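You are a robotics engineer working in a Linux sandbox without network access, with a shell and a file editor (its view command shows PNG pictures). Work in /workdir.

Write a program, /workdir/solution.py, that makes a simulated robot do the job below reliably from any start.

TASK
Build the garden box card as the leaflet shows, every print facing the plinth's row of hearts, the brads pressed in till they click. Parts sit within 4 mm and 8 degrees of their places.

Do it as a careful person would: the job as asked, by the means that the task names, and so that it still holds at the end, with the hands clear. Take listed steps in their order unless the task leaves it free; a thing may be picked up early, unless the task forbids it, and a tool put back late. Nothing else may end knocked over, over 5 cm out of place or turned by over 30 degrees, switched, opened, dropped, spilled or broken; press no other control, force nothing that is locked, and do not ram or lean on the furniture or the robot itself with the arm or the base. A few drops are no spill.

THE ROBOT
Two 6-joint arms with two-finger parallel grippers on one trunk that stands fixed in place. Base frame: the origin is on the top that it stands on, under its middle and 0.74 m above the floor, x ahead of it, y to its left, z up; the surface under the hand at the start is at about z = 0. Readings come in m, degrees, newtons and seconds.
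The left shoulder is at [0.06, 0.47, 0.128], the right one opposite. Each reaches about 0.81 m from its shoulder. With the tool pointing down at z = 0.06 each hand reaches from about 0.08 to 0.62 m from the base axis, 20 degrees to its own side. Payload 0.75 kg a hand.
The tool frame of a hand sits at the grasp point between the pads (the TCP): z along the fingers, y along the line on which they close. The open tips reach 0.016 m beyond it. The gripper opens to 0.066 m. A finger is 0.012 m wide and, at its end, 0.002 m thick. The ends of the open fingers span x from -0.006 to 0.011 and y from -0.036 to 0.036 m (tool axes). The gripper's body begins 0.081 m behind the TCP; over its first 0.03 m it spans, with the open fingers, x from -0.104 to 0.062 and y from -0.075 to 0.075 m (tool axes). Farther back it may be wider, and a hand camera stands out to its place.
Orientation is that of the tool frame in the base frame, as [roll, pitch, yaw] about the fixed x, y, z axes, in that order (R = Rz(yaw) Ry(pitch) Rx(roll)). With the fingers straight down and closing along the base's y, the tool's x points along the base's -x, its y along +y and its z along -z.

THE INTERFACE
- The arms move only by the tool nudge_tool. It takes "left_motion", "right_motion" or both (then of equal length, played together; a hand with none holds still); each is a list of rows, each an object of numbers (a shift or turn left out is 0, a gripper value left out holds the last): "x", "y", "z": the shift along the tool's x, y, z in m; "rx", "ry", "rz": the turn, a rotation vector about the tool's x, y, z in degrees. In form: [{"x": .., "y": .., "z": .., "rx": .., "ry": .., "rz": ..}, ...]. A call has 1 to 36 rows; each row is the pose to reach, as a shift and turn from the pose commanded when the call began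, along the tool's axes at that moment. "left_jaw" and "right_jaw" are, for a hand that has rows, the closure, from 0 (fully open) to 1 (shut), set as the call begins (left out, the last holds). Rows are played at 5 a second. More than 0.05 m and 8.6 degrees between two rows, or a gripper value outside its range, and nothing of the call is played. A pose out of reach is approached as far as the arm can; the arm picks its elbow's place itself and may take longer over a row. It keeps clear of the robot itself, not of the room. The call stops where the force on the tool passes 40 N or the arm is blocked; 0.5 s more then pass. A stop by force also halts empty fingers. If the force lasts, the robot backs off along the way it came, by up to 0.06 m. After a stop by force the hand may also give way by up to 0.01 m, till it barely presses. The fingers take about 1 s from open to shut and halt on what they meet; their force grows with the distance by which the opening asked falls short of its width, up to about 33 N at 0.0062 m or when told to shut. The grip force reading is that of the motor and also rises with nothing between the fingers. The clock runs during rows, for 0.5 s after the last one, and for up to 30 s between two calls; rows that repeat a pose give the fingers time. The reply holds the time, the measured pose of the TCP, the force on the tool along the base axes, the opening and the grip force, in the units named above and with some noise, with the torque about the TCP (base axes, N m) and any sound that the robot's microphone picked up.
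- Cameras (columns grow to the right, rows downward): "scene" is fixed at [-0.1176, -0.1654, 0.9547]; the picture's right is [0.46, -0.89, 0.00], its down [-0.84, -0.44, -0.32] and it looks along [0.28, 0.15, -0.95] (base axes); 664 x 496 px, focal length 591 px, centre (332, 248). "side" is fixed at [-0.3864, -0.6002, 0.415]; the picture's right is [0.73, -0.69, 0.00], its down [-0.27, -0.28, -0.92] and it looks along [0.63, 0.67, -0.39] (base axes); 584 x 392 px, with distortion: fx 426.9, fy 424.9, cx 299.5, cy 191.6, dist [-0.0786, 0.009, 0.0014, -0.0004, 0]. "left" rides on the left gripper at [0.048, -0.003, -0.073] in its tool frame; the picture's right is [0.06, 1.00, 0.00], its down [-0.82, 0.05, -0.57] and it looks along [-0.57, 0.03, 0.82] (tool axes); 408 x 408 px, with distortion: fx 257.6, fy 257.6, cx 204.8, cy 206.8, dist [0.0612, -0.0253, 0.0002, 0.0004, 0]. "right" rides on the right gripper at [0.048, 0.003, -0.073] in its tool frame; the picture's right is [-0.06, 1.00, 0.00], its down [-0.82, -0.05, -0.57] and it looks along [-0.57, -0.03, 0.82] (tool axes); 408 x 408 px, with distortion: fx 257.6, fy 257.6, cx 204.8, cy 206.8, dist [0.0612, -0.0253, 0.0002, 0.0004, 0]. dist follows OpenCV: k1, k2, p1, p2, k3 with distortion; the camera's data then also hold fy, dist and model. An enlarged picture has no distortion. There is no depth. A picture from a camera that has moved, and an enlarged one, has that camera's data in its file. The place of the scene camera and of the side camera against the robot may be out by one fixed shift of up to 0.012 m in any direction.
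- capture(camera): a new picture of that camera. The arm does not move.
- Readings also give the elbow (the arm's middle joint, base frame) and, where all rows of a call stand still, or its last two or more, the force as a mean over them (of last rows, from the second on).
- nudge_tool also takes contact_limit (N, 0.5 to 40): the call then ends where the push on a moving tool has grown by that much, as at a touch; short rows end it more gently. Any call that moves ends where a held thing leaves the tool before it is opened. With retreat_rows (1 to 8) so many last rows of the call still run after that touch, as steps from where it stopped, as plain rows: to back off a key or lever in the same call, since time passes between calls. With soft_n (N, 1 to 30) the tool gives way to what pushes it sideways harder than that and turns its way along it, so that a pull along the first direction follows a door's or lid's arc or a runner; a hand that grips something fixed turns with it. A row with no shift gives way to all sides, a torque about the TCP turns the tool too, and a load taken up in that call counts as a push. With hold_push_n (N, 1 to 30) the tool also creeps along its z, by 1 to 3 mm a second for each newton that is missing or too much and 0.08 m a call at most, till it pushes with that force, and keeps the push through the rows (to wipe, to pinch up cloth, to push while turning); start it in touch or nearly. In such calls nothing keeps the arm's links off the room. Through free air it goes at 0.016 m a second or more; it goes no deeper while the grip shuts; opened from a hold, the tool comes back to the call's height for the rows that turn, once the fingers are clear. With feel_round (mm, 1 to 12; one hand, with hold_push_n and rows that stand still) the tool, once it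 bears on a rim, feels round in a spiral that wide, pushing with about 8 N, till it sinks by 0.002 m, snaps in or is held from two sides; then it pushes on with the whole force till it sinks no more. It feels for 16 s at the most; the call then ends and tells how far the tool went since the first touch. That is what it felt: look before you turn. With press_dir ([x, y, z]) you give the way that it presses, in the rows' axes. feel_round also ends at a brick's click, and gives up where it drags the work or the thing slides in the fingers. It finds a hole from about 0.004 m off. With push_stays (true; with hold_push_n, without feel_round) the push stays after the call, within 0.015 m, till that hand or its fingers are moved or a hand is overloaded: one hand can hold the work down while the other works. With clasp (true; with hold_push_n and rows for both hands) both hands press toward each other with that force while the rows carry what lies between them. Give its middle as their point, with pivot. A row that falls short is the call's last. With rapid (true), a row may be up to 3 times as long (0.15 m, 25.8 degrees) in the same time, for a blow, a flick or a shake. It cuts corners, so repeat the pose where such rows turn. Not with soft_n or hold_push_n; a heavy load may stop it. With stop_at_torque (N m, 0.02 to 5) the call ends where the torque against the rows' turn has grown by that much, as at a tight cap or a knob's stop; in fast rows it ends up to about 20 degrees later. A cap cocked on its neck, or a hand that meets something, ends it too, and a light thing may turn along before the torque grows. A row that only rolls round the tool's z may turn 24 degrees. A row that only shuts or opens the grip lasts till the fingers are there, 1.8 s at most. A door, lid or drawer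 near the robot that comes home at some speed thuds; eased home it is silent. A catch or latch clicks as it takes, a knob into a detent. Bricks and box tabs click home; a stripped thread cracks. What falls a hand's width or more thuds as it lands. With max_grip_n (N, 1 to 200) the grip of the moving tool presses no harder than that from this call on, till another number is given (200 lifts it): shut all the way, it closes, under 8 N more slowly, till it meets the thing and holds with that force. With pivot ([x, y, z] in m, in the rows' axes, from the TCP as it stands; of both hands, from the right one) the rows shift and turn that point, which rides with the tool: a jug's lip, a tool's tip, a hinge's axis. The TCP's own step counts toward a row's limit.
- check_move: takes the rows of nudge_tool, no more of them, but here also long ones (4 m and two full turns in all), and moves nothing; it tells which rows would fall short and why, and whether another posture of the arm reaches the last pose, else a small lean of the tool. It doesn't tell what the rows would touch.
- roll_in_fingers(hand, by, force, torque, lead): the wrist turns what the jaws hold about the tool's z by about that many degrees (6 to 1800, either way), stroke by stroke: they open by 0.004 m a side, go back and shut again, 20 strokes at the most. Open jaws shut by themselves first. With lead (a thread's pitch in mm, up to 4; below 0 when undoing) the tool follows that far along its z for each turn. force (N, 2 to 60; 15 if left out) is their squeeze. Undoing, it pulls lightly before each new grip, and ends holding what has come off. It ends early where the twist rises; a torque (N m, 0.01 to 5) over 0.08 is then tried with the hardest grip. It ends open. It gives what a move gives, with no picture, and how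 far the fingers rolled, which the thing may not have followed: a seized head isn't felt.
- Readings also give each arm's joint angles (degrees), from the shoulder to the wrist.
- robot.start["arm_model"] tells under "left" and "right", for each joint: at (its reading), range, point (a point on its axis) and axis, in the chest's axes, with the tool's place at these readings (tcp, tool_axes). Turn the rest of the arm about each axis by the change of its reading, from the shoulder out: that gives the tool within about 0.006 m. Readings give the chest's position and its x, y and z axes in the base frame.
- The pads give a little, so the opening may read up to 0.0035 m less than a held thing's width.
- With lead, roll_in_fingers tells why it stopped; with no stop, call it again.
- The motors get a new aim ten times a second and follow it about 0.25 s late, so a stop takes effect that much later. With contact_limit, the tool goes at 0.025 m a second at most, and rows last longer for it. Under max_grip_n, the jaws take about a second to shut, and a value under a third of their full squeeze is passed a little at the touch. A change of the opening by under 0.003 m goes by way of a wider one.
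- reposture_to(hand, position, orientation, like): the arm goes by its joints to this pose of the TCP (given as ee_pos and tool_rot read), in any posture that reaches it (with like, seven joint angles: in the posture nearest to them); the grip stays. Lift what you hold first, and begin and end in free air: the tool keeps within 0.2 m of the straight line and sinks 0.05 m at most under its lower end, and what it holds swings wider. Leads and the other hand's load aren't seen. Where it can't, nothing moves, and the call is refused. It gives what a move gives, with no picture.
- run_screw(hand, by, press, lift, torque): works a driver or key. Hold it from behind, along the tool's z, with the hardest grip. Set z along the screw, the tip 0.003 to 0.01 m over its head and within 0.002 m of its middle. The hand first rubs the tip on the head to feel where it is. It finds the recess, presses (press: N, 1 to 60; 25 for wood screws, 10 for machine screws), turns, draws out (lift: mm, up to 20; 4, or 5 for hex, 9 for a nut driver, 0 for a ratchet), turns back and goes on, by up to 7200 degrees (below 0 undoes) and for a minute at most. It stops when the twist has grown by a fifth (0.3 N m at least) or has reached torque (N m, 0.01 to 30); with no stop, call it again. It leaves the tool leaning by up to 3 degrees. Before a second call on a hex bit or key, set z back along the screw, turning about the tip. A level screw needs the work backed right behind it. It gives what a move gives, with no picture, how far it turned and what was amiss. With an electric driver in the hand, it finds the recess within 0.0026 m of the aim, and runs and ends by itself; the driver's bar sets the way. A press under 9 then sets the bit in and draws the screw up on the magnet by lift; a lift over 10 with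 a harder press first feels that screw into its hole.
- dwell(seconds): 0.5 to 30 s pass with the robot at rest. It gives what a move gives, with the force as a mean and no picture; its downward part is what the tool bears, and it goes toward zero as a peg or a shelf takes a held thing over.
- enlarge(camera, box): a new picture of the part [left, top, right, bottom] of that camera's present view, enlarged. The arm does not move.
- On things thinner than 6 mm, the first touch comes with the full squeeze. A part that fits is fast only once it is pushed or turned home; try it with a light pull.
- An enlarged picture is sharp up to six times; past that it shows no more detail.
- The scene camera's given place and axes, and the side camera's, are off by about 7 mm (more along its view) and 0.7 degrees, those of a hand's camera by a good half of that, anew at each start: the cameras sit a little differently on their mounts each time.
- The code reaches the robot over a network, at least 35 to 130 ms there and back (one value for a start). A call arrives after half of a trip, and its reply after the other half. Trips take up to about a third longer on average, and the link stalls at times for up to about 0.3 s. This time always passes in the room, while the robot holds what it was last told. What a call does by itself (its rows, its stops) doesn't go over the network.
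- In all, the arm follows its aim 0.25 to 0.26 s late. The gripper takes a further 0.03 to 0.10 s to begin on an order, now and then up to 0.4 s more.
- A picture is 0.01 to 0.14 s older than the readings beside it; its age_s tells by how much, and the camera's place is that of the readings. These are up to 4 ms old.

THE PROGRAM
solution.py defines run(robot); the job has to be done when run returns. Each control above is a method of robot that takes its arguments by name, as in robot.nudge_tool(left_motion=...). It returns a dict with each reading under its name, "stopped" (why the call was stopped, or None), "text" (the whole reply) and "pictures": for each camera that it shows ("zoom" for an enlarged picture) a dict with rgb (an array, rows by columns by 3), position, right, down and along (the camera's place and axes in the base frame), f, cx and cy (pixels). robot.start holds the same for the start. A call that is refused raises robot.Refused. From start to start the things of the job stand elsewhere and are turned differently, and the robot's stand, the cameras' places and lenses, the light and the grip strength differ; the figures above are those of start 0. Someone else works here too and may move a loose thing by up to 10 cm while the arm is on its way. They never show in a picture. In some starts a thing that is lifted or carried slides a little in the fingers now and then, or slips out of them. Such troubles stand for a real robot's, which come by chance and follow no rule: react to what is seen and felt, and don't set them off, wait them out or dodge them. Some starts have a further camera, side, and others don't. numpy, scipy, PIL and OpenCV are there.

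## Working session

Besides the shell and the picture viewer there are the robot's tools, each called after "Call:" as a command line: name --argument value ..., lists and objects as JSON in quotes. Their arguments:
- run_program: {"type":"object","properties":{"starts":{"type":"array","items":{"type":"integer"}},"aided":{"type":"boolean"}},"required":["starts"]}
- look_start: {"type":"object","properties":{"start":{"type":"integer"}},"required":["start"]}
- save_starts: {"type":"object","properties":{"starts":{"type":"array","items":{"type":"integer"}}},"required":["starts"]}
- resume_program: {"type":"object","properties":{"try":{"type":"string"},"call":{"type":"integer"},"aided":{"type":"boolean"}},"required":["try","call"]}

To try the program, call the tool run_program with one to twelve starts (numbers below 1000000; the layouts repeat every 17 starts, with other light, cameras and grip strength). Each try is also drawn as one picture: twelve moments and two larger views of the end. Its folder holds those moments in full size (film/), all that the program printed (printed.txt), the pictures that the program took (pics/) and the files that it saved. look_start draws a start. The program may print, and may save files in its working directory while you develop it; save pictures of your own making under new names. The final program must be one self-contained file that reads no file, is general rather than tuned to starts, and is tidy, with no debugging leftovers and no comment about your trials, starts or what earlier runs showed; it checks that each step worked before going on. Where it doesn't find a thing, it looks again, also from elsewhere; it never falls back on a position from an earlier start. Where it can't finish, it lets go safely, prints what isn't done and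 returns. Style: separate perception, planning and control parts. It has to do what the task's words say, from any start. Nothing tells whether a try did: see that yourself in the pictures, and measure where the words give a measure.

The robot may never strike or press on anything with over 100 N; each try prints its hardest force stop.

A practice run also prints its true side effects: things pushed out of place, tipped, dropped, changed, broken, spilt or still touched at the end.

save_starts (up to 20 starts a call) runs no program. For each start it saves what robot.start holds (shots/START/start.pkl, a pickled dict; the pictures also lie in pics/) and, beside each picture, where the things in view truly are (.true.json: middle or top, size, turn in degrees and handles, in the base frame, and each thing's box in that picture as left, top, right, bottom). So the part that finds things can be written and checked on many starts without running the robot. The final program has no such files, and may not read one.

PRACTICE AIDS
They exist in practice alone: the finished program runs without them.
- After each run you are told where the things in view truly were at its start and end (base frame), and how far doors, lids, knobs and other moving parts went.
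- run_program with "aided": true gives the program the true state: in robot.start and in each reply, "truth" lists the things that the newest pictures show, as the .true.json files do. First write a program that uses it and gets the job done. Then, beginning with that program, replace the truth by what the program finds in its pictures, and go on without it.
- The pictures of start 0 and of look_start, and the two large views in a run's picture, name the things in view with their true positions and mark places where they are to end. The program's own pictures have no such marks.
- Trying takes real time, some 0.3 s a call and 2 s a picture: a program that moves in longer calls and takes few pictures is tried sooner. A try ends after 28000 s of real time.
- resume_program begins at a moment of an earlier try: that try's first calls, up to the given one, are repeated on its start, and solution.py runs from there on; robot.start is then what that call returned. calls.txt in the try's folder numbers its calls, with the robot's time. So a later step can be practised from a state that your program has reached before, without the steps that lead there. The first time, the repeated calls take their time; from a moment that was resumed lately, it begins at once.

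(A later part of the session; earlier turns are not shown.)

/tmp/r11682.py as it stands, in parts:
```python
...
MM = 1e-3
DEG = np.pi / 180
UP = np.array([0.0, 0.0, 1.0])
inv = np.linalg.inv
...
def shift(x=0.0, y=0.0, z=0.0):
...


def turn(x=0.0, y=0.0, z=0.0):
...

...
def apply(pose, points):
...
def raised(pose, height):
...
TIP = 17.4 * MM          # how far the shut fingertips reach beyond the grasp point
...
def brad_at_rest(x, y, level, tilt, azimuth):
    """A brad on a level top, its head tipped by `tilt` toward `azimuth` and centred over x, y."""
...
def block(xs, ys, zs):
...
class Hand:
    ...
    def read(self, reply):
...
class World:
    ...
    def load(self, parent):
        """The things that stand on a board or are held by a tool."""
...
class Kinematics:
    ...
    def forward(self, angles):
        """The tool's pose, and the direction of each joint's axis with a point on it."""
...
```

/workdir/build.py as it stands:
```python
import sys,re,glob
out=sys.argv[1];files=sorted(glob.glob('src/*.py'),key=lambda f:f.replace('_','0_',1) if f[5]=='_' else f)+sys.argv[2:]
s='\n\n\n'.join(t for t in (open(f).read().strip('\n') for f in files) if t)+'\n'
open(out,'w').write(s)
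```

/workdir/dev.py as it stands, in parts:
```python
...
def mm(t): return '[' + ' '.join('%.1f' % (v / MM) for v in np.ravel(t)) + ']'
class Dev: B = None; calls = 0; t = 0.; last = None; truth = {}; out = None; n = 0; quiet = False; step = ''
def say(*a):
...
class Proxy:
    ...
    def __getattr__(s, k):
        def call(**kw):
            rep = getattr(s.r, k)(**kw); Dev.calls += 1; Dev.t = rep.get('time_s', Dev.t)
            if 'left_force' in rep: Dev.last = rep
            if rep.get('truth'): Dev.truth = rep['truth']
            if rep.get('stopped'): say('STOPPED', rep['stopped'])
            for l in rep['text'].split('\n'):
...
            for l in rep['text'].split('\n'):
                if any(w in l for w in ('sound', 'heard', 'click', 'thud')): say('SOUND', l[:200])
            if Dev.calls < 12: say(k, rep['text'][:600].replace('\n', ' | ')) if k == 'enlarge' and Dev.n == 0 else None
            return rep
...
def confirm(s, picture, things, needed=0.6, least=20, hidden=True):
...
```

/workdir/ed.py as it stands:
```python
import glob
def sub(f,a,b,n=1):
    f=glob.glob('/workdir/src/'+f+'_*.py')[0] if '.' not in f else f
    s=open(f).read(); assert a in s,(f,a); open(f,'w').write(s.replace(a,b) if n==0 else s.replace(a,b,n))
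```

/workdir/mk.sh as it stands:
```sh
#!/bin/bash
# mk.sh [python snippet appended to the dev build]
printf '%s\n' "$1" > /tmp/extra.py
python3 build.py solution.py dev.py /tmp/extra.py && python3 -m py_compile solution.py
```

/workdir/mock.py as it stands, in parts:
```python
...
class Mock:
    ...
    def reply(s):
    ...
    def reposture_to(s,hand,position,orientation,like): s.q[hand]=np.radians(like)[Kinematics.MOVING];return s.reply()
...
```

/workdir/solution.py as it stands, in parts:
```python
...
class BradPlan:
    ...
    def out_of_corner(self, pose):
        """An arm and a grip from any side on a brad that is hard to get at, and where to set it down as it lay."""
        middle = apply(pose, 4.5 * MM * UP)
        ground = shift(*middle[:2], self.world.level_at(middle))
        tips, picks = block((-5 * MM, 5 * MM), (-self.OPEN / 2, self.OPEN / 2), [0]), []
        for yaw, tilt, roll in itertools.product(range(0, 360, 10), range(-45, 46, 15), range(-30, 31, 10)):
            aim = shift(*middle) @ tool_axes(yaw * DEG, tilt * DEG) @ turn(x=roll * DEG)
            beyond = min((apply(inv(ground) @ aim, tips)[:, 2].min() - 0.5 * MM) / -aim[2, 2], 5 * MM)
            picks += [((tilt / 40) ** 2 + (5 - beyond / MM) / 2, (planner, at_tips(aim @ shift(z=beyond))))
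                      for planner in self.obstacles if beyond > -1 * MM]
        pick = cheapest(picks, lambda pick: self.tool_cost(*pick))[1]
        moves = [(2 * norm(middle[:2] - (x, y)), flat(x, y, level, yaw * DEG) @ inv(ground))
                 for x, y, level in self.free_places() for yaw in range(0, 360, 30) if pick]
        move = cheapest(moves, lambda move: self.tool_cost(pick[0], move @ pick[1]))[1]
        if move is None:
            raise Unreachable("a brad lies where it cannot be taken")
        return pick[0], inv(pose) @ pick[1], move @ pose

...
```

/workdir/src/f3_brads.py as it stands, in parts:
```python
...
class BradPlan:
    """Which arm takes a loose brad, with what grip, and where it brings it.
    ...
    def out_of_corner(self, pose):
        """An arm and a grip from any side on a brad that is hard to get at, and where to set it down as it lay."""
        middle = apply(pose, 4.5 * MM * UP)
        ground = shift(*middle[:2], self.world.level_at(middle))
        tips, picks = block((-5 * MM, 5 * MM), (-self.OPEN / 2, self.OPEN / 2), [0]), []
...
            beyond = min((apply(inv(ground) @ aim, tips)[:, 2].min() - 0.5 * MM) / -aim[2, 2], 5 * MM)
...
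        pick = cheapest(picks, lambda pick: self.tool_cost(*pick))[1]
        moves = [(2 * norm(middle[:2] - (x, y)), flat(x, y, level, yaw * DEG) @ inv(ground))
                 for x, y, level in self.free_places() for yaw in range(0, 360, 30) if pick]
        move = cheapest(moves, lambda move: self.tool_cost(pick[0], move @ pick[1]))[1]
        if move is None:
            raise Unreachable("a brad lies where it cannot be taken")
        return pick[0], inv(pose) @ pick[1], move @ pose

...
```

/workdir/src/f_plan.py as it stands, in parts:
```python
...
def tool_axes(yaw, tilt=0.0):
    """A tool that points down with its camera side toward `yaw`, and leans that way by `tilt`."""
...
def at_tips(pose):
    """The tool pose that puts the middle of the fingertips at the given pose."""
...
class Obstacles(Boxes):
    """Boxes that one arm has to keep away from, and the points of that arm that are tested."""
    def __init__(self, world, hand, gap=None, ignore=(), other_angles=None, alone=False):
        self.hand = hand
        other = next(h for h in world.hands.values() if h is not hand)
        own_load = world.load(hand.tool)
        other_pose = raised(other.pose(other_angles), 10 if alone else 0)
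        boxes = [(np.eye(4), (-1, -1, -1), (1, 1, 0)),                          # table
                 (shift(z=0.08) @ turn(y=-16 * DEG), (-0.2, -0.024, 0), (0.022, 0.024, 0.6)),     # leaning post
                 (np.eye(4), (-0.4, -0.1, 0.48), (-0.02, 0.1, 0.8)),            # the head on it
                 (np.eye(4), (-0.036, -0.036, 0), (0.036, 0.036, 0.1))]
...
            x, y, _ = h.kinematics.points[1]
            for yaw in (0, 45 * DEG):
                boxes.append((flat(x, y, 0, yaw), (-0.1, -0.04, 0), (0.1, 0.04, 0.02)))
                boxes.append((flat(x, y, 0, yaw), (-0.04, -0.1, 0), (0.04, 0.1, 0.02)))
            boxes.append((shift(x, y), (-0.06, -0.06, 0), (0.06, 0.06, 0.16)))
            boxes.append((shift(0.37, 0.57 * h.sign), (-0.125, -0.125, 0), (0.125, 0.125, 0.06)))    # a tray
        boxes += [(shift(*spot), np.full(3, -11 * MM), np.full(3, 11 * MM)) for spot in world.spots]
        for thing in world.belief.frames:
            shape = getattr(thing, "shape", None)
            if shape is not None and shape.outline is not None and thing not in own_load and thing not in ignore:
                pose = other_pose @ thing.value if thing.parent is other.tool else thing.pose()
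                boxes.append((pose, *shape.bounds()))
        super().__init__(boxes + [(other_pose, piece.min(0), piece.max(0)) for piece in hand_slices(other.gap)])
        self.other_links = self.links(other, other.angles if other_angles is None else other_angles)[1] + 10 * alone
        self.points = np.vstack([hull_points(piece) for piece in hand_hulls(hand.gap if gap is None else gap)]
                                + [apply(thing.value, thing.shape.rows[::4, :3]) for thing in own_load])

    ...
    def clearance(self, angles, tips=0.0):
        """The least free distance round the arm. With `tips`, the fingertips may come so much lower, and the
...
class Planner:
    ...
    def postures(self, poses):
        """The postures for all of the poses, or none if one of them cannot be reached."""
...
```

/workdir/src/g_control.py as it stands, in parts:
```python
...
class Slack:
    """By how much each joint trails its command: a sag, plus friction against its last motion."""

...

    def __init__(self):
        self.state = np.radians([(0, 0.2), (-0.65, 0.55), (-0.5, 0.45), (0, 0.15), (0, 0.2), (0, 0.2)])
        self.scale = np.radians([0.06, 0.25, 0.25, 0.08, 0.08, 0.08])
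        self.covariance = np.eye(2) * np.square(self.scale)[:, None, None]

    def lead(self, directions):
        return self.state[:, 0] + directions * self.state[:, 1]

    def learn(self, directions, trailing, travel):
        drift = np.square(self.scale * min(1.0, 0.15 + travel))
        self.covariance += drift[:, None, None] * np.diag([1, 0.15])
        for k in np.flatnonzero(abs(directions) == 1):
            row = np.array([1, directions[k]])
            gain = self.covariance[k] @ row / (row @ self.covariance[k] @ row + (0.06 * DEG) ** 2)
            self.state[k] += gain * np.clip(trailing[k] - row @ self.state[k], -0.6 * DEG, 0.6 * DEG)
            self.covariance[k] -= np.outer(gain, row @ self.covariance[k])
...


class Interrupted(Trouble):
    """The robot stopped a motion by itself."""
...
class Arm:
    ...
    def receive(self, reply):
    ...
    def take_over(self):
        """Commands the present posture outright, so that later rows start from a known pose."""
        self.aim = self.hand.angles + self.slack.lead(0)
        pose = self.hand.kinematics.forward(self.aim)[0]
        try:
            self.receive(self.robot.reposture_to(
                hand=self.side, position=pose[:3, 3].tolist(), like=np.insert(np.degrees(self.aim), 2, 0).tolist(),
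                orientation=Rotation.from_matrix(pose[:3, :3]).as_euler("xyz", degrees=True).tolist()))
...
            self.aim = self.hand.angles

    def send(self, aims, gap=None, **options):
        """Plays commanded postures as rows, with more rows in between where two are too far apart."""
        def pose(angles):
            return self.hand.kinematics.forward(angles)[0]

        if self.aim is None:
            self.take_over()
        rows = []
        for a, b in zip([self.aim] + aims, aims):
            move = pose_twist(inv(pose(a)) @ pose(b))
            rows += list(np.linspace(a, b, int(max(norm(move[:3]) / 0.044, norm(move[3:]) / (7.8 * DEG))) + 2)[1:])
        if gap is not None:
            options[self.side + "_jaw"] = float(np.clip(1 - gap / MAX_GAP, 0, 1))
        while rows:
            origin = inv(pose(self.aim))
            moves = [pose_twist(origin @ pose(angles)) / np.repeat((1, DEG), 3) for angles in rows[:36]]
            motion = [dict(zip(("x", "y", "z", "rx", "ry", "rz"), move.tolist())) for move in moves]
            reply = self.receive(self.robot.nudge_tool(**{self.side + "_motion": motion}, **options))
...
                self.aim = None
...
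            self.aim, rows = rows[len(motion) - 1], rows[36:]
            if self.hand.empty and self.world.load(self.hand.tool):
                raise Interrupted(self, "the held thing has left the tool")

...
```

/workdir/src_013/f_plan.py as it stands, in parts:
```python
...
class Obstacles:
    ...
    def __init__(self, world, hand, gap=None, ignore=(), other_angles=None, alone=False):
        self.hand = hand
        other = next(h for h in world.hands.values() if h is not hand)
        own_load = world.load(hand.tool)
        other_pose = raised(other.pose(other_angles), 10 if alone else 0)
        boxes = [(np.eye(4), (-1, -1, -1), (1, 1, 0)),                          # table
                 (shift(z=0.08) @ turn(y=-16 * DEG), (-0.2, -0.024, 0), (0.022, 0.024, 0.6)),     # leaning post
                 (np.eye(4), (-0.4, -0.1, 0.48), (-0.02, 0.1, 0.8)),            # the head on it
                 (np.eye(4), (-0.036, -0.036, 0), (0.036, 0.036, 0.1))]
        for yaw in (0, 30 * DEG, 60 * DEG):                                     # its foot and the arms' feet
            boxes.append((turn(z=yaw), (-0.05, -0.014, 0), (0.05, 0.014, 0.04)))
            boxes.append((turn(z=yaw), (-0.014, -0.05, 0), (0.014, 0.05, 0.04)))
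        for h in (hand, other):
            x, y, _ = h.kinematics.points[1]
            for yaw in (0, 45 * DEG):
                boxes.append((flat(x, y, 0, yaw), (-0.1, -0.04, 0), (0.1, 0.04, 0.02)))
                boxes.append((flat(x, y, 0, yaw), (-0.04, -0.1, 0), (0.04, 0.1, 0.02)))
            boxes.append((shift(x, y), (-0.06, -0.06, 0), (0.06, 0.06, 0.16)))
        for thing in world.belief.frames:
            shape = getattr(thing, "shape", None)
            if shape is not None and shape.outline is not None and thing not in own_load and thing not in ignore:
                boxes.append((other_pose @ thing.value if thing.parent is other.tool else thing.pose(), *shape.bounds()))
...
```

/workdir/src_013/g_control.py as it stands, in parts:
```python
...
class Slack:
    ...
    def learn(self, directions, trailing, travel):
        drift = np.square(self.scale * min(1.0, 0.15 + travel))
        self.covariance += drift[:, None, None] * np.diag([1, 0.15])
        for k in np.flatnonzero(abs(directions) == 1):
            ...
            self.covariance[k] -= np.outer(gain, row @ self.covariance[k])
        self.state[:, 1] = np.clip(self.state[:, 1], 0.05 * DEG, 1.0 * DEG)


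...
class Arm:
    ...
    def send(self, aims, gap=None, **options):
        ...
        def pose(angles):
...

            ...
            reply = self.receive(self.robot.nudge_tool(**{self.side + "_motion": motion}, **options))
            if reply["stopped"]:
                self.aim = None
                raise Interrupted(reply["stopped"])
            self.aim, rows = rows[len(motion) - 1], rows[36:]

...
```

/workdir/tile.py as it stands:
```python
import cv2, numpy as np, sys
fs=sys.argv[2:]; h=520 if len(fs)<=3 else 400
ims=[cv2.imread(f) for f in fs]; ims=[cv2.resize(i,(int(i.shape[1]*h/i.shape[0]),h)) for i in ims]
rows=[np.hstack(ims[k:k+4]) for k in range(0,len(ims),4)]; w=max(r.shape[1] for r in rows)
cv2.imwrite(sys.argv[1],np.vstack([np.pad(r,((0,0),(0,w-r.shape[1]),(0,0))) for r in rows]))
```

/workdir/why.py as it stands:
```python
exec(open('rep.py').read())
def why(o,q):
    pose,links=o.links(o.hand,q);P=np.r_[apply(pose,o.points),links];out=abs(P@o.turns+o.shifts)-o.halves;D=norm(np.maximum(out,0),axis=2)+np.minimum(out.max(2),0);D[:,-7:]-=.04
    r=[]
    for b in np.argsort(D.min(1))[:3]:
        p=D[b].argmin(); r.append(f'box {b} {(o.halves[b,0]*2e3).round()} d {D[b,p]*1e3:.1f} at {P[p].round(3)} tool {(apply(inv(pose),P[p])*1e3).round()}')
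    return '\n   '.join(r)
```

Call:
resume_program --try "027_start61" --call 777

```text
start 61: the program ran to its end; ended at 1352 s after 36 calls; force stops 0; side effects: none; picture: runs/031_start61/film.png
truly, at the start (base frame, m): slotted plinth middle [0.218, -0.014, 0.009], turned 103.0 degrees; sky panel middle [0.156, 0.271, 0.065], turned -89.0 degrees; tree cut-out middle [0.254, -0.255, 0.057], turned -90.0 degrees; cloud cut-out middle [0.254, -0.325, 0.058], turned -90.0 degrees; sun cut-out middle [0.254, -0.185, 0.062], turned -90.0 degrees; hill strip middle [0.115, 0.271, 0.038], turned -89.0 degrees; pink flower cut-out middle [0.2, -0.281, 0.041], turned -90.0 degrees; orange flower cut-out middle [0.2, -0.333, 0.044], turned -90.0 degrees; butterfly cut-out middle [0.2, -0.229, 0.047], turned -90.0 degrees; red flower cut-out middle [0.2, -0.177, 0.039], turned -90.0 degrees; meadow strip middle [0.073, 0.27, 0.028], turned -89.0 degrees; hello banner middle [0.031, 0.269, 0.022], turned -89.0 degrees; dotted side wall middle [0.199, 0.272, 0.071], turned -89.0 degrees; dotted side wall middle [0.241, 0.273, 0.071], turned -89.0 degrees; roof strip middle [0.114, -0.255, 0.03], turned -90.0 degrees; pink brad middle [0.122, -0.111, 0.009], turned 25.0 degrees
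truly, at the end (base frame, m): slotted plinth middle [0.19, 0.054, 0.009], turned -92.0 degrees; sky panel middle [0.245, 0.053, 0.063], turned -92.0 degrees; tree cut-out middle [0.224, 0.097, 0.055], turned -92.0 degrees; cloud cut-out middle [0.223, 0.053, 0.056], turned -91.0 degrees; sun cut-out middle [0.221, 0.009, 0.06], turned -92.0 degrees; hill strip middle [0.201, 0.054, 0.036], turned -92.0 degrees; pink flower cut-out middle [0.181, 0.106, 0.039], turned -92.0 degrees; orange flower cut-out middle [0.179, 0.071, 0.042], turned -92.0 degrees; butterfly cut-out middle [0.179, 0.037, 0.045], turned -91.0 degrees; red flower cut-out middle [0.178, 0.003, 0.037], turned -92.0 degrees; meadow strip middle [0.157, 0.055, 0.026], turned -92.0 degrees; hello banner middle [0.135, 0.056, 0.02], turned -92.0 degrees; dotted side wall middle [0.193, 0.128, 0.069], turned 178.0 degrees; dotted side wall middle [0.188, -0.019, 0.069], turned 178.0 degrees; roof strip middle [0.19, 0.055, 0.128], turned 88.0 degrees; pink brad middle [0.188, 0.01, 0.131], turned -17.0 degrees
end 801 1352 88
```

```bash
cd /workdir && cut -c1-420 runs/031_start61/log.txt
```

```text
 777 == brad 3 sim 0 real 0
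 779 TEXT right joints allow a turn about the tool's z of: [100.0, -250.0] F [0.7, 0.2, 0.8] q [81.0, -0.9, 0.0, 120.4, 41.4, 30.1, 75.0] ['stopped', 'text', "right joints allow a turn about the tool's z of", 'pictures']
 780 TEXT right joints allow a turn about the tool's z of: [110.0, -240.0] F [0.0, 0.6, -0.1] q [79.3, 2.6, 0.0, 125.5, 51.4, 24.2, 62.9] ['stopped', 'text', "right joints allow a turn about the tool's z of", 'pictures']
 780   touch right err [1.4 1.1 0.1] F [0.0, 0.6, -0.1] gap 0.0314
 780 check every row is in reach
 781 TEXT right joints allow a turn about the tool's z of: [130.0, -220.0] F [0.1, 0.3, 0.3] q [79.4, 7.7, 0.0, 127.7, 66.7, 20.7, 46.5] ['stopped', 'text', "right joints allow a turn about the tool's z of", 'pictures']
 781   touch right err [0.7 0.9 -0.5] F [0.1, 0.3, 0.3] gap 0.0314
 781 check every row is in reach
 782 TEXT right joints allow a turn about the tool's z of: [140.0, -210.0] F [0.4, 0.0, 0.6] q [79.5, 9.7, 0.0, 128.3, 73.7, 19.6, 38.9] ['stopped', 'text', "right joints allow a turn about the tool's z of", 'pictures']
 782   touch right err [0.9 1.5 0.5] F [0.4, 0.0, 0.6] gap 0.0314
 782 check every row is in reach
 783 TEXT right joints allow a turn about the tool's z of: [140.0, -210.0] F [0.3, 0.8, 1.0] q [79.5, 11.1, 0.0, 128.6, 78.2, 19.2, 34.3] ['stopped', 'text', "right joints allow a turn about the tool's z of", 'pictures']
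 783   touch right err [0.6 1.6 -0.2] F [0.3, 0.8, 1.0] gap 0.0314
 784 TEXT right joints allow a turn about the tool's z of: [110.0, -240.0] F [-0.6, 0.0, -2.9] q [79.4, 2.4, 0.0, 125.0, 50.4, 24.7, 63.8] ['stopped', 'text', "right joints allow a turn about the tool's z of", 'pictures']
 784   touch right err [0.6 2.3 3.3] F [-0.6, 0.0, -2.9] gap 0.0314
 785 TEXT right joints allow a turn about the tool's z of: [110.0, -240.0] F [-0.3, -1.4, 0.5] q [80.3, 3.0, 0.0, 125.0, 50.1, 24.2, 64.8] ['stopped', 'text', "right joints allow a turn about the tool's z of", 'pictures']
 785   touch right err [0.0 -1.2 -1.4] F [-0.3, -1.4, 0.5] gap 0.0314
 785 check every row is in reach
 786 TEXT right joints allow a turn about the tool's z of: [40.0, -70.0] F [0.6, 1.1, 1.0] q [80.4, 8.0, 0.0, 127.0, 65.5, 20.1, 48.4] ['stopped', 'text', "right joints allow a turn about the tool's z of", 'pictures']
 786   touch right err [0.5 1.2 0.3] F [0.6, 1.1, 1.0] gap 0.0314
 786 check every row is in reach
 787 TEXT right joints allow a turn about the tool's z of: [30.0, -40.0] F [1.0, 1.0, 2.2] q [80.5, 10.2, 0.0, 127.5, 72.5, 19.1, 41.0] ['stopped', 'text', "right joints allow a turn about the tool's z of", 'pictures']
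 787   touch right err [0.6 2.1 0.8] F [1.0, 1.0, 2.2] gap 0.0314
 787 check every row is in reach
 788 TEXT right joints allow a turn about the tool's z of: [50.0, -40.0] F [0.2, 0.7, 1.7] q [80.5, 11.4, 0.0, 127.9, 77.4, 18.6, 35.9] ['stopped', 'text', "right joints allow a turn about the tool's z of", 'pictures']
 788   touch right err [0.3 1.8 0.5] F [0.2, 0.7, 1.7] gap 0.0314
 789 TEXT right joints allow a turn about the tool's z of: [110.0, -240.0] F [-0.5, 0.5, -2.1] q [80.4, 2.9, 0.0, 124.6, 50.8, 24.3, 64.1] ['stopped', 'text', "right joints allow a turn about the tool's z of", 'pictures']
 789   touch right err [-0.5 2.1 3.5] F [-0.5, 0.5, -2.1] gap 0.0314
 790 TEXT right joints allow a turn about the tool's z of: [110.0, -240.0] F [-0.2, -1.0, -0.5] q [81.3, 3.6, 0.0, 124.6, 48.9, 23.4, 66.9] ['stopped', 'text', "right joints allow a turn about the tool's z of", 'pictures']
 790   touch right err [-0.4 -0.8 -3.6] F [-0.2, -1.0, -0.5] gap 0.0314
 790 check every row is in reach
 791 TEXT right joints allow a turn about the tool's z of: [20.0, -50.0] F [0.0, 0.9, 1.5] q [81.3, 8.4, 0.0, 126.6, 65.8, 19.4, 48.2] ['stopped', 'text', "right joints allow a turn about the tool's z of", 'pictures']
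 791   touch right err [-0.1 2.2 0.1] F [0.0, 0.9, 1.5] gap 0.0314
 791 check every row is in reach
 792 TEXT right joints allow a turn about the tool's z of: [20.0, -30.0] F [0.9, 1.0, 1.6] q [81.3, 10.4, 0.0, 127.3, 73.6, 18.3, 40.4] ['stopped', 'text', "right joints allow a turn about the tool's z of", 'pictures']
 792   touch right err [0.3 1.9 0.8] F [0.9, 1.0, 1.6] gap 0.0314
 792 check every row is in reach
 793 TEXT right joints allow a turn about the tool's z of: [30.0, -30.0] F [0.7, 0.9, 1.4] q [81.2, 11.7, 0.0, 127.5, 78.2, 18.0, 35.5] ['stopped', 'text', "right joints allow a turn about the tool's z of", 'pictures']
 793   touch right err [0.4 2.3 1.0] F [0.7, 0.9, 1.4] gap 0.0314
 794 TEXT right joints allow a turn about the tool's z of: [110.0, -240.0] F [-1.1, -0.2, -2.6] q [81.0, 3.1, 0.0, 124.2, 49.8, 23.8, 65.7] ['stopped', 'text', "right joints allow a turn about the tool's z of", 'pictures']
 794   touch right err [0.6 1.8 3.1] F [-1.1, -0.2, -2.6] gap 0.0314
 795 TEXT right joints allow a turn about the tool's z of: [110.0, -240.0] F [-1.2, -2.8, -0.4] q [81.8, 3.9, 0.0, 123.5, 49.4, 23.2, 66.6] ['stopped', 'text', "right joints allow a turn about the tool's z of", 'pictures']
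 795   touch right err [1.0 2.5 1.7] F [-1.2, -2.8, -0.4] gap 0.0314
 795 check every row is in reach
 796 TEXT right hand out of reach, approached as far as the arm can: row 3 (row 3: the arm would meet the robot's body; short by 0.004 m and 0.0 degrees) | right joints allow a turn about the tool's z of: [120.0, -230.0] F [0.6, 0.5, 1.0] q [81.9, 7.1, 0.0, 125.2, 59.4, 20.1, 55.7] ['stopped', 'text', 'right hand out of reach, approached as far as the arm can', "right joints allow a turn about the tool's z of", 'pict
 796   touch right err [1.2 2.7 12.7] F [0.6, 0.5, 1.0] gap 0.0314
 796 check every row is in reach
 797 TEXT right hand out of reach, approached as far as the arm can: row 2 (row 2: the arm would meet the robot's body; short by 0.006 m and 0.0 degrees) | right joints allow a turn about the tool's z of: [120.0, -230.0] F [-1.0, -0.7, 1.6] q [81.9, 7.4, 0.0, 125.2, 59.6, 20.4, 55.6] ['stopped', 'text', 'right hand out of reach, approached as far as the arm can', "right joints allow a turn about the tool's z of", 'pi
 797   touch right err [0.1 1.8 24.8] F [-1.0, -0.7, 1.6] gap 0.0314
 797 check every row is in reach
 798 TEXT right hand out of reach, approached as far as the arm can: row 4 (row 4: the arm would meet the robot's body; short by 0.007 m and 0.0 degrees) | right joints allow a turn about the tool's z of: [120.0, -230.0] F [1.1, -0.1, 1.5] q [81.9, 7.6, 0.0, 124.7, 58.9, 20.7, 55.9] ['stopped', 'text', 'right hand out of reach, approached as far as the arm can', "right joints allow a turn about the tool's z of", 'pic
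 798   touch right err [0.0 3.6 33.8] F [1.1, -0.1, 1.5] gap 0.0314
 799 TEXT right joints allow a turn about the tool's z of: [100.0, -250.0] F [-0.1, -0.2, -2.5] q [81.9, 0.8, 0.0, 119.6, 39.3, 28.5, 77.1] ['stopped', 'text', "right joints allow a turn about the tool's z of", 'pictures']
 799   touch right err [0.1 6.2 36.2] F [-0.1, -0.2, -2.5] gap 0.0314
 800 TEXT  F [-1.0, -2.8, 0.6] q [81.9, 0.7, 0.0, 119.4, 39.0, 28.5, 77.0] ['stopped', 'text', 'pictures']
 801 TEXT right joints allow a turn about the tool's z of: [210.0, -130.0] F [0.5, 1.1, -2.4] q [44.2, -22.1, 0.0, 103.6, 4.9, 90.0, -37.7] ['stopped', 'text', "right joints allow a turn about the tool's z of", 'pictures']
 801   state plinth [188.7 56.0 17.6] -91.6 left [ 0.6  0.3 -0.1 -2.6  0.7 -2.2] [0.0 0.0 0.2 0.0 0.1 0.0] right [ 0.  -0.1  0.2  0.6 -0.4  2.5] [-0.0 0.0 0.0 -0.0 -0.0 0.0]
```

```bash
cd /workdir && cat > /tmp/e.py <<'E'
from ed import sub
sub('g','''        self.aim = self.hand.angles + self.slack.lead(0)
        pose = self.hand.kinematics.forward(self.aim)[0]
        self.receive(self.robot.reposture_to(
            hand=self.side, position=pose[:3, 3].tolist(), like=np.insert(np.degrees(self.aim), 2, 0).tolist(),
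            orientation=Rotation.from_matrix(pose[:3, :3]).as_euler("xyz", degrees=True).tolist()))
''','''        self.aim = self.hand.angles + self.slack.lead(0)
        pose = self.hand.kinematics.forward(self.aim)[0]
        try:
            self.receive(self.robot.reposture_to(
                hand=self.side, position=pose[:3, 3].tolist(), like=np.insert(np.degrees(self.aim), 2, 0).tolist(),
                orientation=Rotation.from_matrix(pose[:3, :3]).as_euler("xyz", degrees=True).tolist()))
        except self.robot.Refused:       # too near to something; after a stop the command is the measured pose
            self.aim = self.hand.angles
''')
sub('g','''            if reply["stopped"]:
                self.aim = None
                raise Interrupted(self, reply["stopped"])
''','''            if reply["stopped"] or "out of reach" in reply["text"]:
                self.aim = None
                raise Interrupted(self, reply["stopped"] or "it cannot get any farther")
''')
sub('g','''        self.state[:, 1] = np.clip(self.state[:, 1], 0.05 * DEG, 1.0 * DEG)
''','''        self.state = np.clip(self.state, *np.radians(self.BOUNDS))
''')
sub('g','''    def __init__(self):
        self.state = np.radians([(0, 0.2)''','''    BOUNDS = [[(-sag, 0.05) for sag in (0.7, 2.0, 1.8, 0.9, 0.9, 0.9)], [(0.8, 1.0)] * 6]

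    def __init__(self):
        self.state = np.radians([(0, 0.2)''')
sub('f','''        for yaw in (0, 30 * DEG, 60 * DEG):                                     # its foot and the arms' feet
            boxes.append((turn(z=yaw), (-0.05, -0.014, 0), (0.05, 0.014, 0.04)))
            boxes.append((turn(z=yaw), (-0.014, -0.05, 0), (0.014, 0.05, 0.04)))
        for h in (hand, other):
''','''        for yaw in np.arange(8) * np.pi / 8:                     # its foot, with the margin that the robot keeps
            boxes.append((turn(z=yaw), (-0.056, -0.011, 0), (0.056, 0.011, 0.05)))
        for h in (hand, other):                                  # the arms' feet
''')
sub('f3','''        for yaw, tilt, roll in itertools.product(range(0, 360, 10), range(-45, 46, 15), range(-30, 31, 10)):
            aim = shift(*middle) @ tool_axes(yaw * DEG, tilt * DEG) @ turn(x=roll * DEG)
            beyond = min((apply(inv(ground) @ aim, tips)[:, 2].min() - 0.5 * MM) / -aim[2, 2], 5 * MM)
            picks += [((tilt / 40) ** 2 + (5 - beyond / MM) / 2, (planner, at_tips(aim @ shift(z=beyond))))
                      for planner in self.obstacles if beyond > -1 * MM]
''','''        for yaw, tilt, roll, aside in itertools.product(range(0, 360, 15), range(-45, 46, 15), range(-30, 31, 10),
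                                                        (0, 4, -4)):
            aim = shift(*middle) @ tool_axes(yaw * DEG, tilt * DEG) @ turn(x=roll * DEG) @ shift(x=aside * MM)
            beyond = min((apply(inv(ground) @ aim, tips)[:, 2].min() - 0.5 * MM) / -aim[2, 2], 5 * MM)
            cost = (tilt / 40) ** 2 + abs(aside) / 2 + (5 - beyond / MM) / 2
            picks += [(cost, (planner, at_tips(aim @ shift(z=beyond)))) for planner in self.obstacles if beyond > -MM]
''')
sub('dev.py','''            if rep.get('stopped'): say('STOPPED', rep['stopped'])
''','''            if rep.get('stopped'): say('STOPPED', rep['stopped'])
            for l in rep['text'].split('\\n'):
                if 'out of reach' in l or 'short' in l: say('SHORT', l[:250])
''')
E
PYTHONPATH=. python3 /tmp/e.py; cat > /tmp/t.py <<'E'
exec(open('why.py').read())
B,W,p,th,D=load('027_start61',342)
Dev.quiet=False
brad=W.brads[2]; W.confirm(p,[brad],0.7); W.spots=[]
pl=[a.plan for a in B.arms.values()]
def show():
    try:
        P=BradPlan(pl,brad,[0],[]); t=P.source@P.grip; print('   tool z',t[:3,2].round(2),'y',t[:3,1].round(2),'tips',mm(apply(t,(3*MM,0,TIP))))
    except Unreachable as e: print(mm(brad.pose()[:3,3]),e)
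show()
for x,y,t,a in ((.08,0,0,0),(.06,-.02,0,0),(.045,-.04,44,0),(.0,-.06,44,90)):
    brad.value=brad_at_rest(x,y,0,t*DEG,a*DEG);show()
E
time python3 /tmp/t.py
```

```text
   0   see 1 right -> brad 3 OK bra87:0.99 rel [0.3 0.6 -0.1 8.3 -0.9 0.5] own [0.2 0.6 -0.1 8.3 -0.8 0.5] 0.4s
[55.6 -18.7 6.1] a brad lies where it cannot be taken
   0   bradplan left grip [-0.09 -0.33 -0.94] [-0.24 -0.91  0.34] at [80.0 0.0 8.0] axis [0. 0. 1.] REST [100.0 225.0 26.6][0. 0. 1.] 26.5s
   tool z [-0.09 -0.33 -0.94] y [-0.24 -0.91  0.34] tips [79.6 -1.7 7.8]
   0   bradplan right grip [-0.22  0.5  -0.84] [-0.13 -0.87 -0.48] at [60.0 -20.0 8.0] axis [0. 0. 1.] REST [50.0 -90.0 8.0][0. 0. 1.] 58.3s
   tool z [-0.22  0.5  -0.84] y [-0.13 -0.87 -0.48] tips [63.3 -18.7 9.3]
   0   bradplan right grip [ 0.4   0.53 -0.75] [-0.24 -0.73 -0.64] at [41.9 -40.0 6.3] axis [0.69 0.   0.72] REST [48.4 -87.3 6.3][ 0.35 -0.6   0.72] 40.7s
   tool z [-0.24  0.53 -0.81] y [-0.62 -0.73 -0.3 ] tips [48.0 -41.8 7.6]
   0   bradplan right grip [ 0.96 -0.21 -0.21] [-0.15 -0.95  0.27] at [-0.0 -63.1 6.3] axis [0.   0.69 0.72] REST [53.1 -90.0 6.3][-0.69  0.    0.72] 36.3s
   tool z [ 0.21  0.54 -0.81] y [0.95 0.08 0.3 ] tips [0.9 -63.4 7.6]
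real	3m28.040s
user	3m28.080s
sys	0m0.157s
```

```bash
cd /workdir && cat > /tmp/e.py <<'E'
from ed import sub
sub('f3','''            picks += [(cost, (planner, at_tips(aim @ shift(z=beyond)))) for planner in self.obstacles if beyond > -MM]
''','''            if beyond > -2.5 * MM:
                picks += [(cost, (planner, at_tips(aim @ shift(z=beyond)))) for planner in self.obstacles]
''')
E
PYTHONPATH=. python3 /tmp/e.py; sed -i '/^for x,y,t,a/,$d' /tmp/t.py; time python3 /tmp/t.py; ./mk.sh "RESUME=('/workdir/runs/027_start61','ck_brad_3.pkl')"
```

```text
   0   see 1 right -> brad 3 OK bra87:0.99 rel [0.3 0.6 -0.1 8.3 -0.9 0.5] own [0.2 0.6 -0.1 8.3 -0.8 0.5] 0.3s
[55.6 -18.7 6.1] a brad lies where it cannot be taken
real	0m43.659s
user	0m43.930s
sys	0m0.132s
```

Call:
resume_program --try "027_start61" --call 777

```text
start 61: the program ran to its end; ended at 1374 s after 16 calls; force stops 0; side effects: none; picture: runs/032_start61/film.png
truly, at the start (base frame, m): slotted plinth middle [0.218, -0.014, 0.009], turned 103.0 degrees; sky panel middle [0.156, 0.271, 0.065], turned -89.0 degrees; tree cut-out middle [0.254, -0.255, 0.057], turned -90.0 degrees; cloud cut-out middle [0.254, -0.325, 0.058], turned -90.0 degrees; sun cut-out middle [0.254, -0.185, 0.062], turned -90.0 degrees; hill strip middle [0.115, 0.271, 0.038], turned -89.0 degrees; pink flower cut-out middle [0.2, -0.281, 0.041], turned -90.0 degrees; orange flower cut-out middle [0.2, -0.333, 0.044], turned -90.0 degrees; butterfly cut-out middle [0.2, -0.229, 0.047], turned -90.0 degrees; red flower cut-out middle [0.2, -0.177, 0.039], turned -90.0 degrees; meadow strip middle [0.073, 0.27, 0.028], turned -89.0 degrees; hello banner middle [0.031, 0.269, 0.022],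 turned -89.0 degrees; dotted side wall middle [0.199, 0.272, 0.071], turned -89.0 degrees; dotted side wall middle [0.241, 0.273, 0.071], turned -89.0 degrees; roof strip middle [0.114, -0.255, 0.03], turned -90.0 degrees; pink brad middle [0.122, -0.111, 0.009], turned 25.0 degrees
truly, at the end (base frame, m): slotted plinth middle [0.19, 0.054, 0.009], turned -92.0 degrees; sky panel middle [0.245, 0.053, 0.063], turned -92.0 degrees; tree cut-out middle [0.224, 0.097, 0.055], turned -92.0 degrees; cloud cut-out middle [0.223, 0.053, 0.056], turned -91.0 degrees; sun cut-out middle [0.221, 0.009, 0.06], turned -92.0 degrees; hill strip middle [0.201, 0.054, 0.036], turned -92.0 degrees; pink flower cut-out middle [0.181, 0.106, 0.039], turned -92.0 degrees; orange flower cut-out middle [0.179, 0.071, 0.042], turned -92.0 degrees; butterfly cut-out middle [0.179, 0.037, 0.045], turned -91.0 degrees; red flower cut-out middle [0.178, 0.003, 0.037], turned -92.0 degrees; meadow strip middle [0.157, 0.055, 0.026], turned -92.0 degrees; hello banner middle [0.135, 0.056, 0.02], turned -92.0 degrees; dotted side wall middle [0.193, 0.128, 0.069], turned 178.0 degrees; dotted side wall middle [0.188, -0.019, 0.069], turned 178.0 degrees; roof strip middle [0.19, 0.055, 0.128], turned 88.0 degrees; pink brad middle [0.188, 0.01, 0.131], turned -17.0 degrees
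FAILED brad 3 Unreachable('a brad lies where it cannot be taken')
end 793 1374 163
```

```bash
cd /workdir; cut -c1-200 runs/032_start61/log.txt | head -90
```

```text
 777 == brad 3 sim 0 real 0
 780   spots [56.3 -22.3 11.0] all 1
 782   sight right [56.3 -22.3 11.0] {44: (220, 0.944), 90: (230, 0.935), 0: (0, 0.917), 180: (0, 0.859)}
 785   sight right [56.3 -22.3 11.0] {44: (280, 0.964), 0: (0, 0.941), 90: (320, 0.894), 180: (0, 0.831)}
 785   see 1 right -> brad 3 OK bra88:0.98 rel [0.2 0.6 0.0 8.2 -0.9 0.5] own [0.2 0.6 0.0 8.2 -0.9 0.5] 0.3s
 785 Traceback (most recent call last):
  File "solution.py", line 2962, in run
    try: step(); status(B)
         ~~~~^^
  File "solution.py", line 2802, in <lambda>
    yield brad.name, lambda brad=brad: self.insist(self.build_brad, brad)
                                       ~~~~~~~~~~~^^^^^^^^^^^^^^^^^^^^^^^
  File "solution.py", line 2373, in insist
    return step(*arguments)
  File "solution.py", line 2755, in build_brad
    self.take_brad(brad, holes)
    ~~~~~~~~~~~~~~^^^^^^^^^^^^^
  File "solution.py", line 2695, in take_brad
    plan = self.plans[brad] = BradPlan([arm.plan for arm in self.arms.values()], brad, holes, self.missed)
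                              ~~~~~~~~^^^^^^^^^^^^^^^^^^^^^^^^^^^^^^^^^^^^^^^^^^^^^^^^^^^^^^^^^^^^^^^^^^^^
  File "solution.py", line 2910, in bp
    t = time.time(); _bp(P, *a)
                     ~~~^^^^^^^
  File "solution.py", line 1672, in __init__
    planner, self.grip, self.rest = self.out_of_corner(self.source)
                                    ~~~~~~~~~~~~~~~~~~^^^^^^^^^^^^^
  File "solution.py", line 1753, in out_of_corner
    raise Unreachable("a brad lies where it cannot be taken")
<run_path>.Unreachable: a brad lies where it cannot be taken

 786   gap left [66.0] [66.0] 0.1
 787   touch left err [0.8 0.7 -0.8] F [-0.5, 2.2, -2.9] gap 0.066
 789   gap right [66.0] [65.8] 0.0
 790   touch right err [0.2 2.2 0.7] F [0.1, 0.8, -3.0] gap 0.0658
```

```bash
cd /workdir && cat > /tmp/t2.py <<'E'
exec(open('why.py').read())
B,W,p,th,D=load('027_start61',342)
brad=W.brads[2]; W.confirm(p,[brad],0.7); W.spots=[]
pl=B.arms['right'].plan
o=Obstacles(W,pl.hand,31*MM,[brad],alone=True)
middle=apply(brad.pose(),4.5*MM*UP);print(mm(middle))
tips=block((-5*MM,5*MM),(-15.5*MM,15.5*MM),[0]);R=[]
for yaw,tilt,roll,aside in itertools.product(range(0,360,10),range(-45,46,15),(-30,-20,20,30),(4,-4,6,-6)):
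    aim=shift(*middle)@tool_axes(yaw*DEG,tilt*DEG)@turn(x=roll*DEG)@shift(x=aside*MM)
    if aim[1,2]<0.2: continue
    beyond=min((apply(aim,tips)[:,2].min()-.5*MM)/-aim[2,2],5*MM)
    t=at_tips(aim@shift(z=beyond));ps=pl.postures([t,raised(t,.035)])
    if ps: R.append((min(o.clearance(q,6*MM) for q in ps)*1e3,yaw,tilt,roll,aside,beyond*1e3,ps[0]))
R.sort(key=lambda r:-r[0])
for r in R[:14]: print(np.round(r[:6],1))
print(why(o,R[0][6]))
E
time python3 /tmp/t2.py
```

```text
   0   see 1 right -> brad 3 OK bra87:0.99 rel [0.3 0.6 -0.1 8.3 -0.9 0.5] own [0.2 0.6 -0.1 8.3 -0.8 0.5] 0.3s
[55.4 -21.8 9.3]
[  4.4 340.   30.   30.    6.   -4.5]
[  2.9 160.  -30.  -30.   -6.   -4.5]
[  2.1 350.   15.   30.    6.   -1.8]
[  2.1 340.   30.   30.    4.   -3.2]
[  1.8 160.  -30.  -30.   -4.   -3.2]
[  1.5 330.   30.   20.    6.   -1.6]
[ 1.5  0.  15.  30.   6.  -1.8]
[  0.6 180.  -15.  -20.   -6.    0.9]
[  0.6 150.  -30.  -20.   -6.   -1.6]
[  0.  350.   15.   30.    4.   -1.2]
[-0.6  0.  15.  30.   4.  -1.2]
[-7.0e-01  3.3e+02  3.0e+01  2.0e+01  4.0e+00 -3.0e-01]
[-0.7 10.  15.  30.   6.  -1.8]
[ -0.9 150.  -30.  -20.   -4.   -0.3]
box 0 [2000. 2000. 1000.] d -0.1 at [ 0.057 -0.04  -0.   ] tool [ 8. 17. 17.]
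   box 10 [112.  22.  50.] d 4.4 at [ 0.049 -0.036  0.005] tool [-2. 16. 17.]
   box 11 [112.  22.  50.] d 4.9 at [ 0.049 -0.036  0.005] tool [-2. 16. 17.]
real	0m13.029s
user	0m13.281s
sys	0m0.100s
```

```bash
cd /workdir && sed -i 's/(0, 4, -4)):/(0, 6, -6)):/' src/f3_brads.py && python3 /tmp/t.py; ./mk.sh "RESUME=('/workdir/runs/027_start61','ck_brad_3.pkl')"
```

```text
   0   see 1 right -> brad 3 OK bra87:0.99 rel [0.3 0.6 -0.1 8.3 -0.9 0.5] own [0.2 0.6 -0.1 8.3 -0.8 0.5] 0.3s
   0   bradplan right grip [ 0.17 -0.14 -0.98] [ 0.86 -0.46  0.22] at [55.6 -18.7 6.1] axis [-0.02 -0.69  0.72] REST [53.1 -180.1 24.7][-0.69  0.02  0.72] 44.7s
   tool z [-0.09  0.54 -0.84] y [-0.35 -0.8  -0.48] tips [61.2 -24.3 9.3]
```

Call:
resume_program --try "027_start61" --call 777

```text
start 61: the program ran to its end; ended at 1548 s after 85 calls; force stops 0; side effects: none; picture: runs/033_start61/film.png
truly, at the start (base frame, m): slotted plinth middle [0.218, -0.014, 0.009], turned 103.0 degrees; sky panel middle [0.156, 0.271, 0.065], turned -89.0 degrees; tree cut-out middle [0.254, -0.255, 0.057], turned -90.0 degrees; cloud cut-out middle [0.254, -0.325, 0.058], turned -90.0 degrees; sun cut-out middle [0.254, -0.185, 0.062], turned -90.0 degrees; hill strip middle [0.115, 0.271, 0.038], turned -89.0 degrees; pink flower cut-out middle [0.2, -0.281, 0.041], turned -90.0 degrees; orange flower cut-out middle [0.2, -0.333, 0.044], turned -90.0 degrees; butterfly cut-out middle [0.2, -0.229, 0.047], turned -90.0 degrees; red flower cut-out middle [0.2, -0.177, 0.039], turned -90.0 degrees; meadow strip middle [0.073, 0.27, 0.028], turned -89.0 degrees; hello banner middle [0.031, 0.269, 0.022], turned -89.0 degrees; dotted side wall middle [0.199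, 0.272, 0.071], turned -89.0 degrees; dotted side wall middle [0.241, 0.273, 0.071], turned -89.0 degrees; roof strip middle [0.114, -0.255, 0.03], turned -90.0 degrees; pink brad middle [0.122, -0.111, 0.009], turned 25.0 degrees
truly, at the end (base frame, m): slotted plinth middle [0.19, 0.054, 0.009], turned -92.0 degrees; sky panel middle [0.245, 0.053, 0.063], turned -92.0 degrees; tree cut-out middle [0.224, 0.097, 0.055], turned -92.0 degrees; cloud cut-out middle [0.223, 0.053, 0.056], turned -91.0 degrees; sun cut-out middle [0.221, 0.009, 0.06], turned -92.0 degrees; hill strip middle [0.201, 0.054, 0.036], turned -92.0 degrees; pink flower cut-out middle [0.181, 0.106, 0.039], turned -92.0 degrees; orange flower cut-out middle [0.179, 0.071, 0.042], turned -92.0 degrees; butterfly cut-out middle [0.179, 0.037, 0.045], turned -91.0 degrees; red flower cut-out middle [0.178, 0.003, 0.037], turned -92.0 degrees; meadow strip middle [0.157, 0.055, 0.026], turned -92.0 degrees; hello banner middle [0.135, 0.056, 0.02], turned -92.0 degrees; dotted side wall middle [0.193, 0.128, 0.069], turned 178.0 degrees; dotted side wall middle [0.188, -0.019, 0.069], turned 178.0 degrees; roof strip middle [0.19, 0.055, 0.128], turned 88.0 degrees; pink brad middle [0.188, 0.01, 0.131], turned -17.0 degrees
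FAILED brad 3 Trouble('a brad cannot be found')
end 862 1548 422
```

```bash
cd /workdir; cut -c1-200 runs/033_start61/log.txt | head -120
```

```text
 777 == brad 3 sim 0 real 0
 780   spots [56.3 -22.3 11.0] all 1
 782   sight right [56.3 -22.3 11.0] {44: (220, 0.947), 90: (230, 0.938), 0: (0, 0.919), 180: (0, 0.858)}
 785   sight right [56.3 -22.3 11.0] {44: (280, 0.963), 0: (0, 0.943), 90: (310, 0.893), 180: (0, 0.829)}
 785   see 1 right -> brad 3 OK bra88:0.98 rel [0.2 0.6 0.0 8.2 -0.7 -2.1] own [0.2 0.6 0.0 8.2 -0.7 -2.1] 0.4s
 785   bradplan right grip [ 0.19 -0.26 -0.94] [ 0.94 -0.21  0.25] at [55.7 -18.6 6.2] axis [-0.02 -0.69  0.72] REST [52.7 -88.5 6.2][-0.61 -0.33  0.72] 51.9s
 788   see 2 right -> brad 3 OK bra81:0.98 rel [0.2 -0.2 0.3 0.3 -0.3 -0.1] own [0.2 -0.2 0.2 0.3 -0.3 -0.1] 0.3s
 790   see 3 right -> brad 3 OK bra82:0.94 rel [-0.2 0.0 -0.1 0.1 -0.0 0.7] own [-0.1 0.0 -0.0 0.1 -0.0 0.7] 0.3s
 790   settle right 0 [-0.3 -0.9 -1.5] -> [-0.3 -0.9 -1.5]
 793   settle right 2 [-0.1 1.1 -0.3] -> [-0.4 0.3 0.2]
 794   gap right [0.0] [0.0] 25.3
 795   gap right [31.0] [31.0] 0.0
 796   touch right err [0.2 0.5 -0.9] F [-0.9, -0.2, -2.8] gap 0.031
 796 LOST brad 3
 798   gap right [66.0] [66.0] 0.0
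 799   sight right [55.6 -18.8 11.0] {}
 801   sight right [55.6 -18.8 11.0] {90: (200, 0.945), 44: (210, 0.863), 0: (0, 0.776), 180: (0, 0.742)}
 804   sight right [55.6 -18.8 11.0] {}
 807   sight right [55.6 -18.8 11.0] {44: (230, 0.875), 90: (30, 0.764), 0: (0, 0.65), 180: (0, 0.618)}
 807   see 4 right -> brad 3 FAIL bra105:0.57 rel [-0.0 0.0 -0.0 0.0 -0.0 -0.0] own [0.0 0.0 -0.0 -0.0 0.0 0.0] 0.2s
 810   sight left [55.6 -18.8 11.0] {90: (170, 0.85), 44: (240, 0.823), 0: (0, 0.623), 180: (0, 0.591)}
 810   see 5 left -> brad 3 FAIL bra106:0.58 rel [0.0 -0.0 0.0 0.0 0.0 -0.0] own [0.0 0.0 -0.0 -0.0 0.0 0.0] 0.2s
 812   sight left [55.6 -18.8 11.0] {}
 814   sight left [55.6 -18.8 11.0] {90: (190, 0.855), 44: (200, 0.825), 0: (0, 0.741), 180: (0, 0.698)}
 814   see 6 left -> brad 3 FAIL bra87:0.62 rel [-0.0 -0.0 -0.0 0.0 0.0 -0.0] own [-0.0 -0.0 -0.0 -0.0 0.0 0.0] 0.3s
 816   sight left [55.6 -18.8 11.0] {}
 818   spots [50.8 -18.1 11.0] all 1
 819   spots all 0
 821   spots [50.6 -18.3 11.0] all 1
 823   spots all 0
 826   spots [51.7 -15.5 11.0] all 1
 829   spots [49.3 -20.0 11.0] all 1
 832   spots all 0
 834   spots all 0
 836   spots all 0
 839   spots [50.3 -18.4 11.0] all 1
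 841   spots all 0
 844   spots all 0
 847   spots all 0
 850   spots all 0
 852   spots all 0
 854   spots all 0
 854 Traceback (most recent call last):
  File "solution.py", line 2962, in run
    try: step(); status(B)
         ~~~~^^
  File "solution.py", line 2802, in <lambda>
    yield brad.name, lambda brad=brad: self.insist(self.build_brad, brad)
                                       ~~~~~~~~~~~^^^^^^^^^^^^^^^^^^^^^^^
  File "solution.py", line 2373, in insist
    return step(*arguments)
  File "solution.py", line 2754, in build_brad
    self.lookout.find_brad(brad)
    ~~~~~~~~~~~~~~~~~~~~~~^^^^^^
  File "solution.py", line 2283, in find_brad
    raise Trouble("a brad cannot be found")
<run_path>.Trouble: a brad cannot be found

 855   gap left [66.0] [66.0] 0.0
 856   touch left err [-1.2 -1.5 1.7] F [-1.1, -0.9, -2.3] gap 0.066
 858   gap right [66.0] [66.0] 0.1
 859   touch right err [0.4 -0.8 -1.0] F [-1.2, -0.2, -2.1] gap 0.066
```

```bash
cd /workdir && python3 tile.py /tmp/a.png runs/033_start61/b801.png runs/033_start61/b807.png runs/033_start61/b810.png runs/033_start61/b814.png
```

```text
(no output)
```

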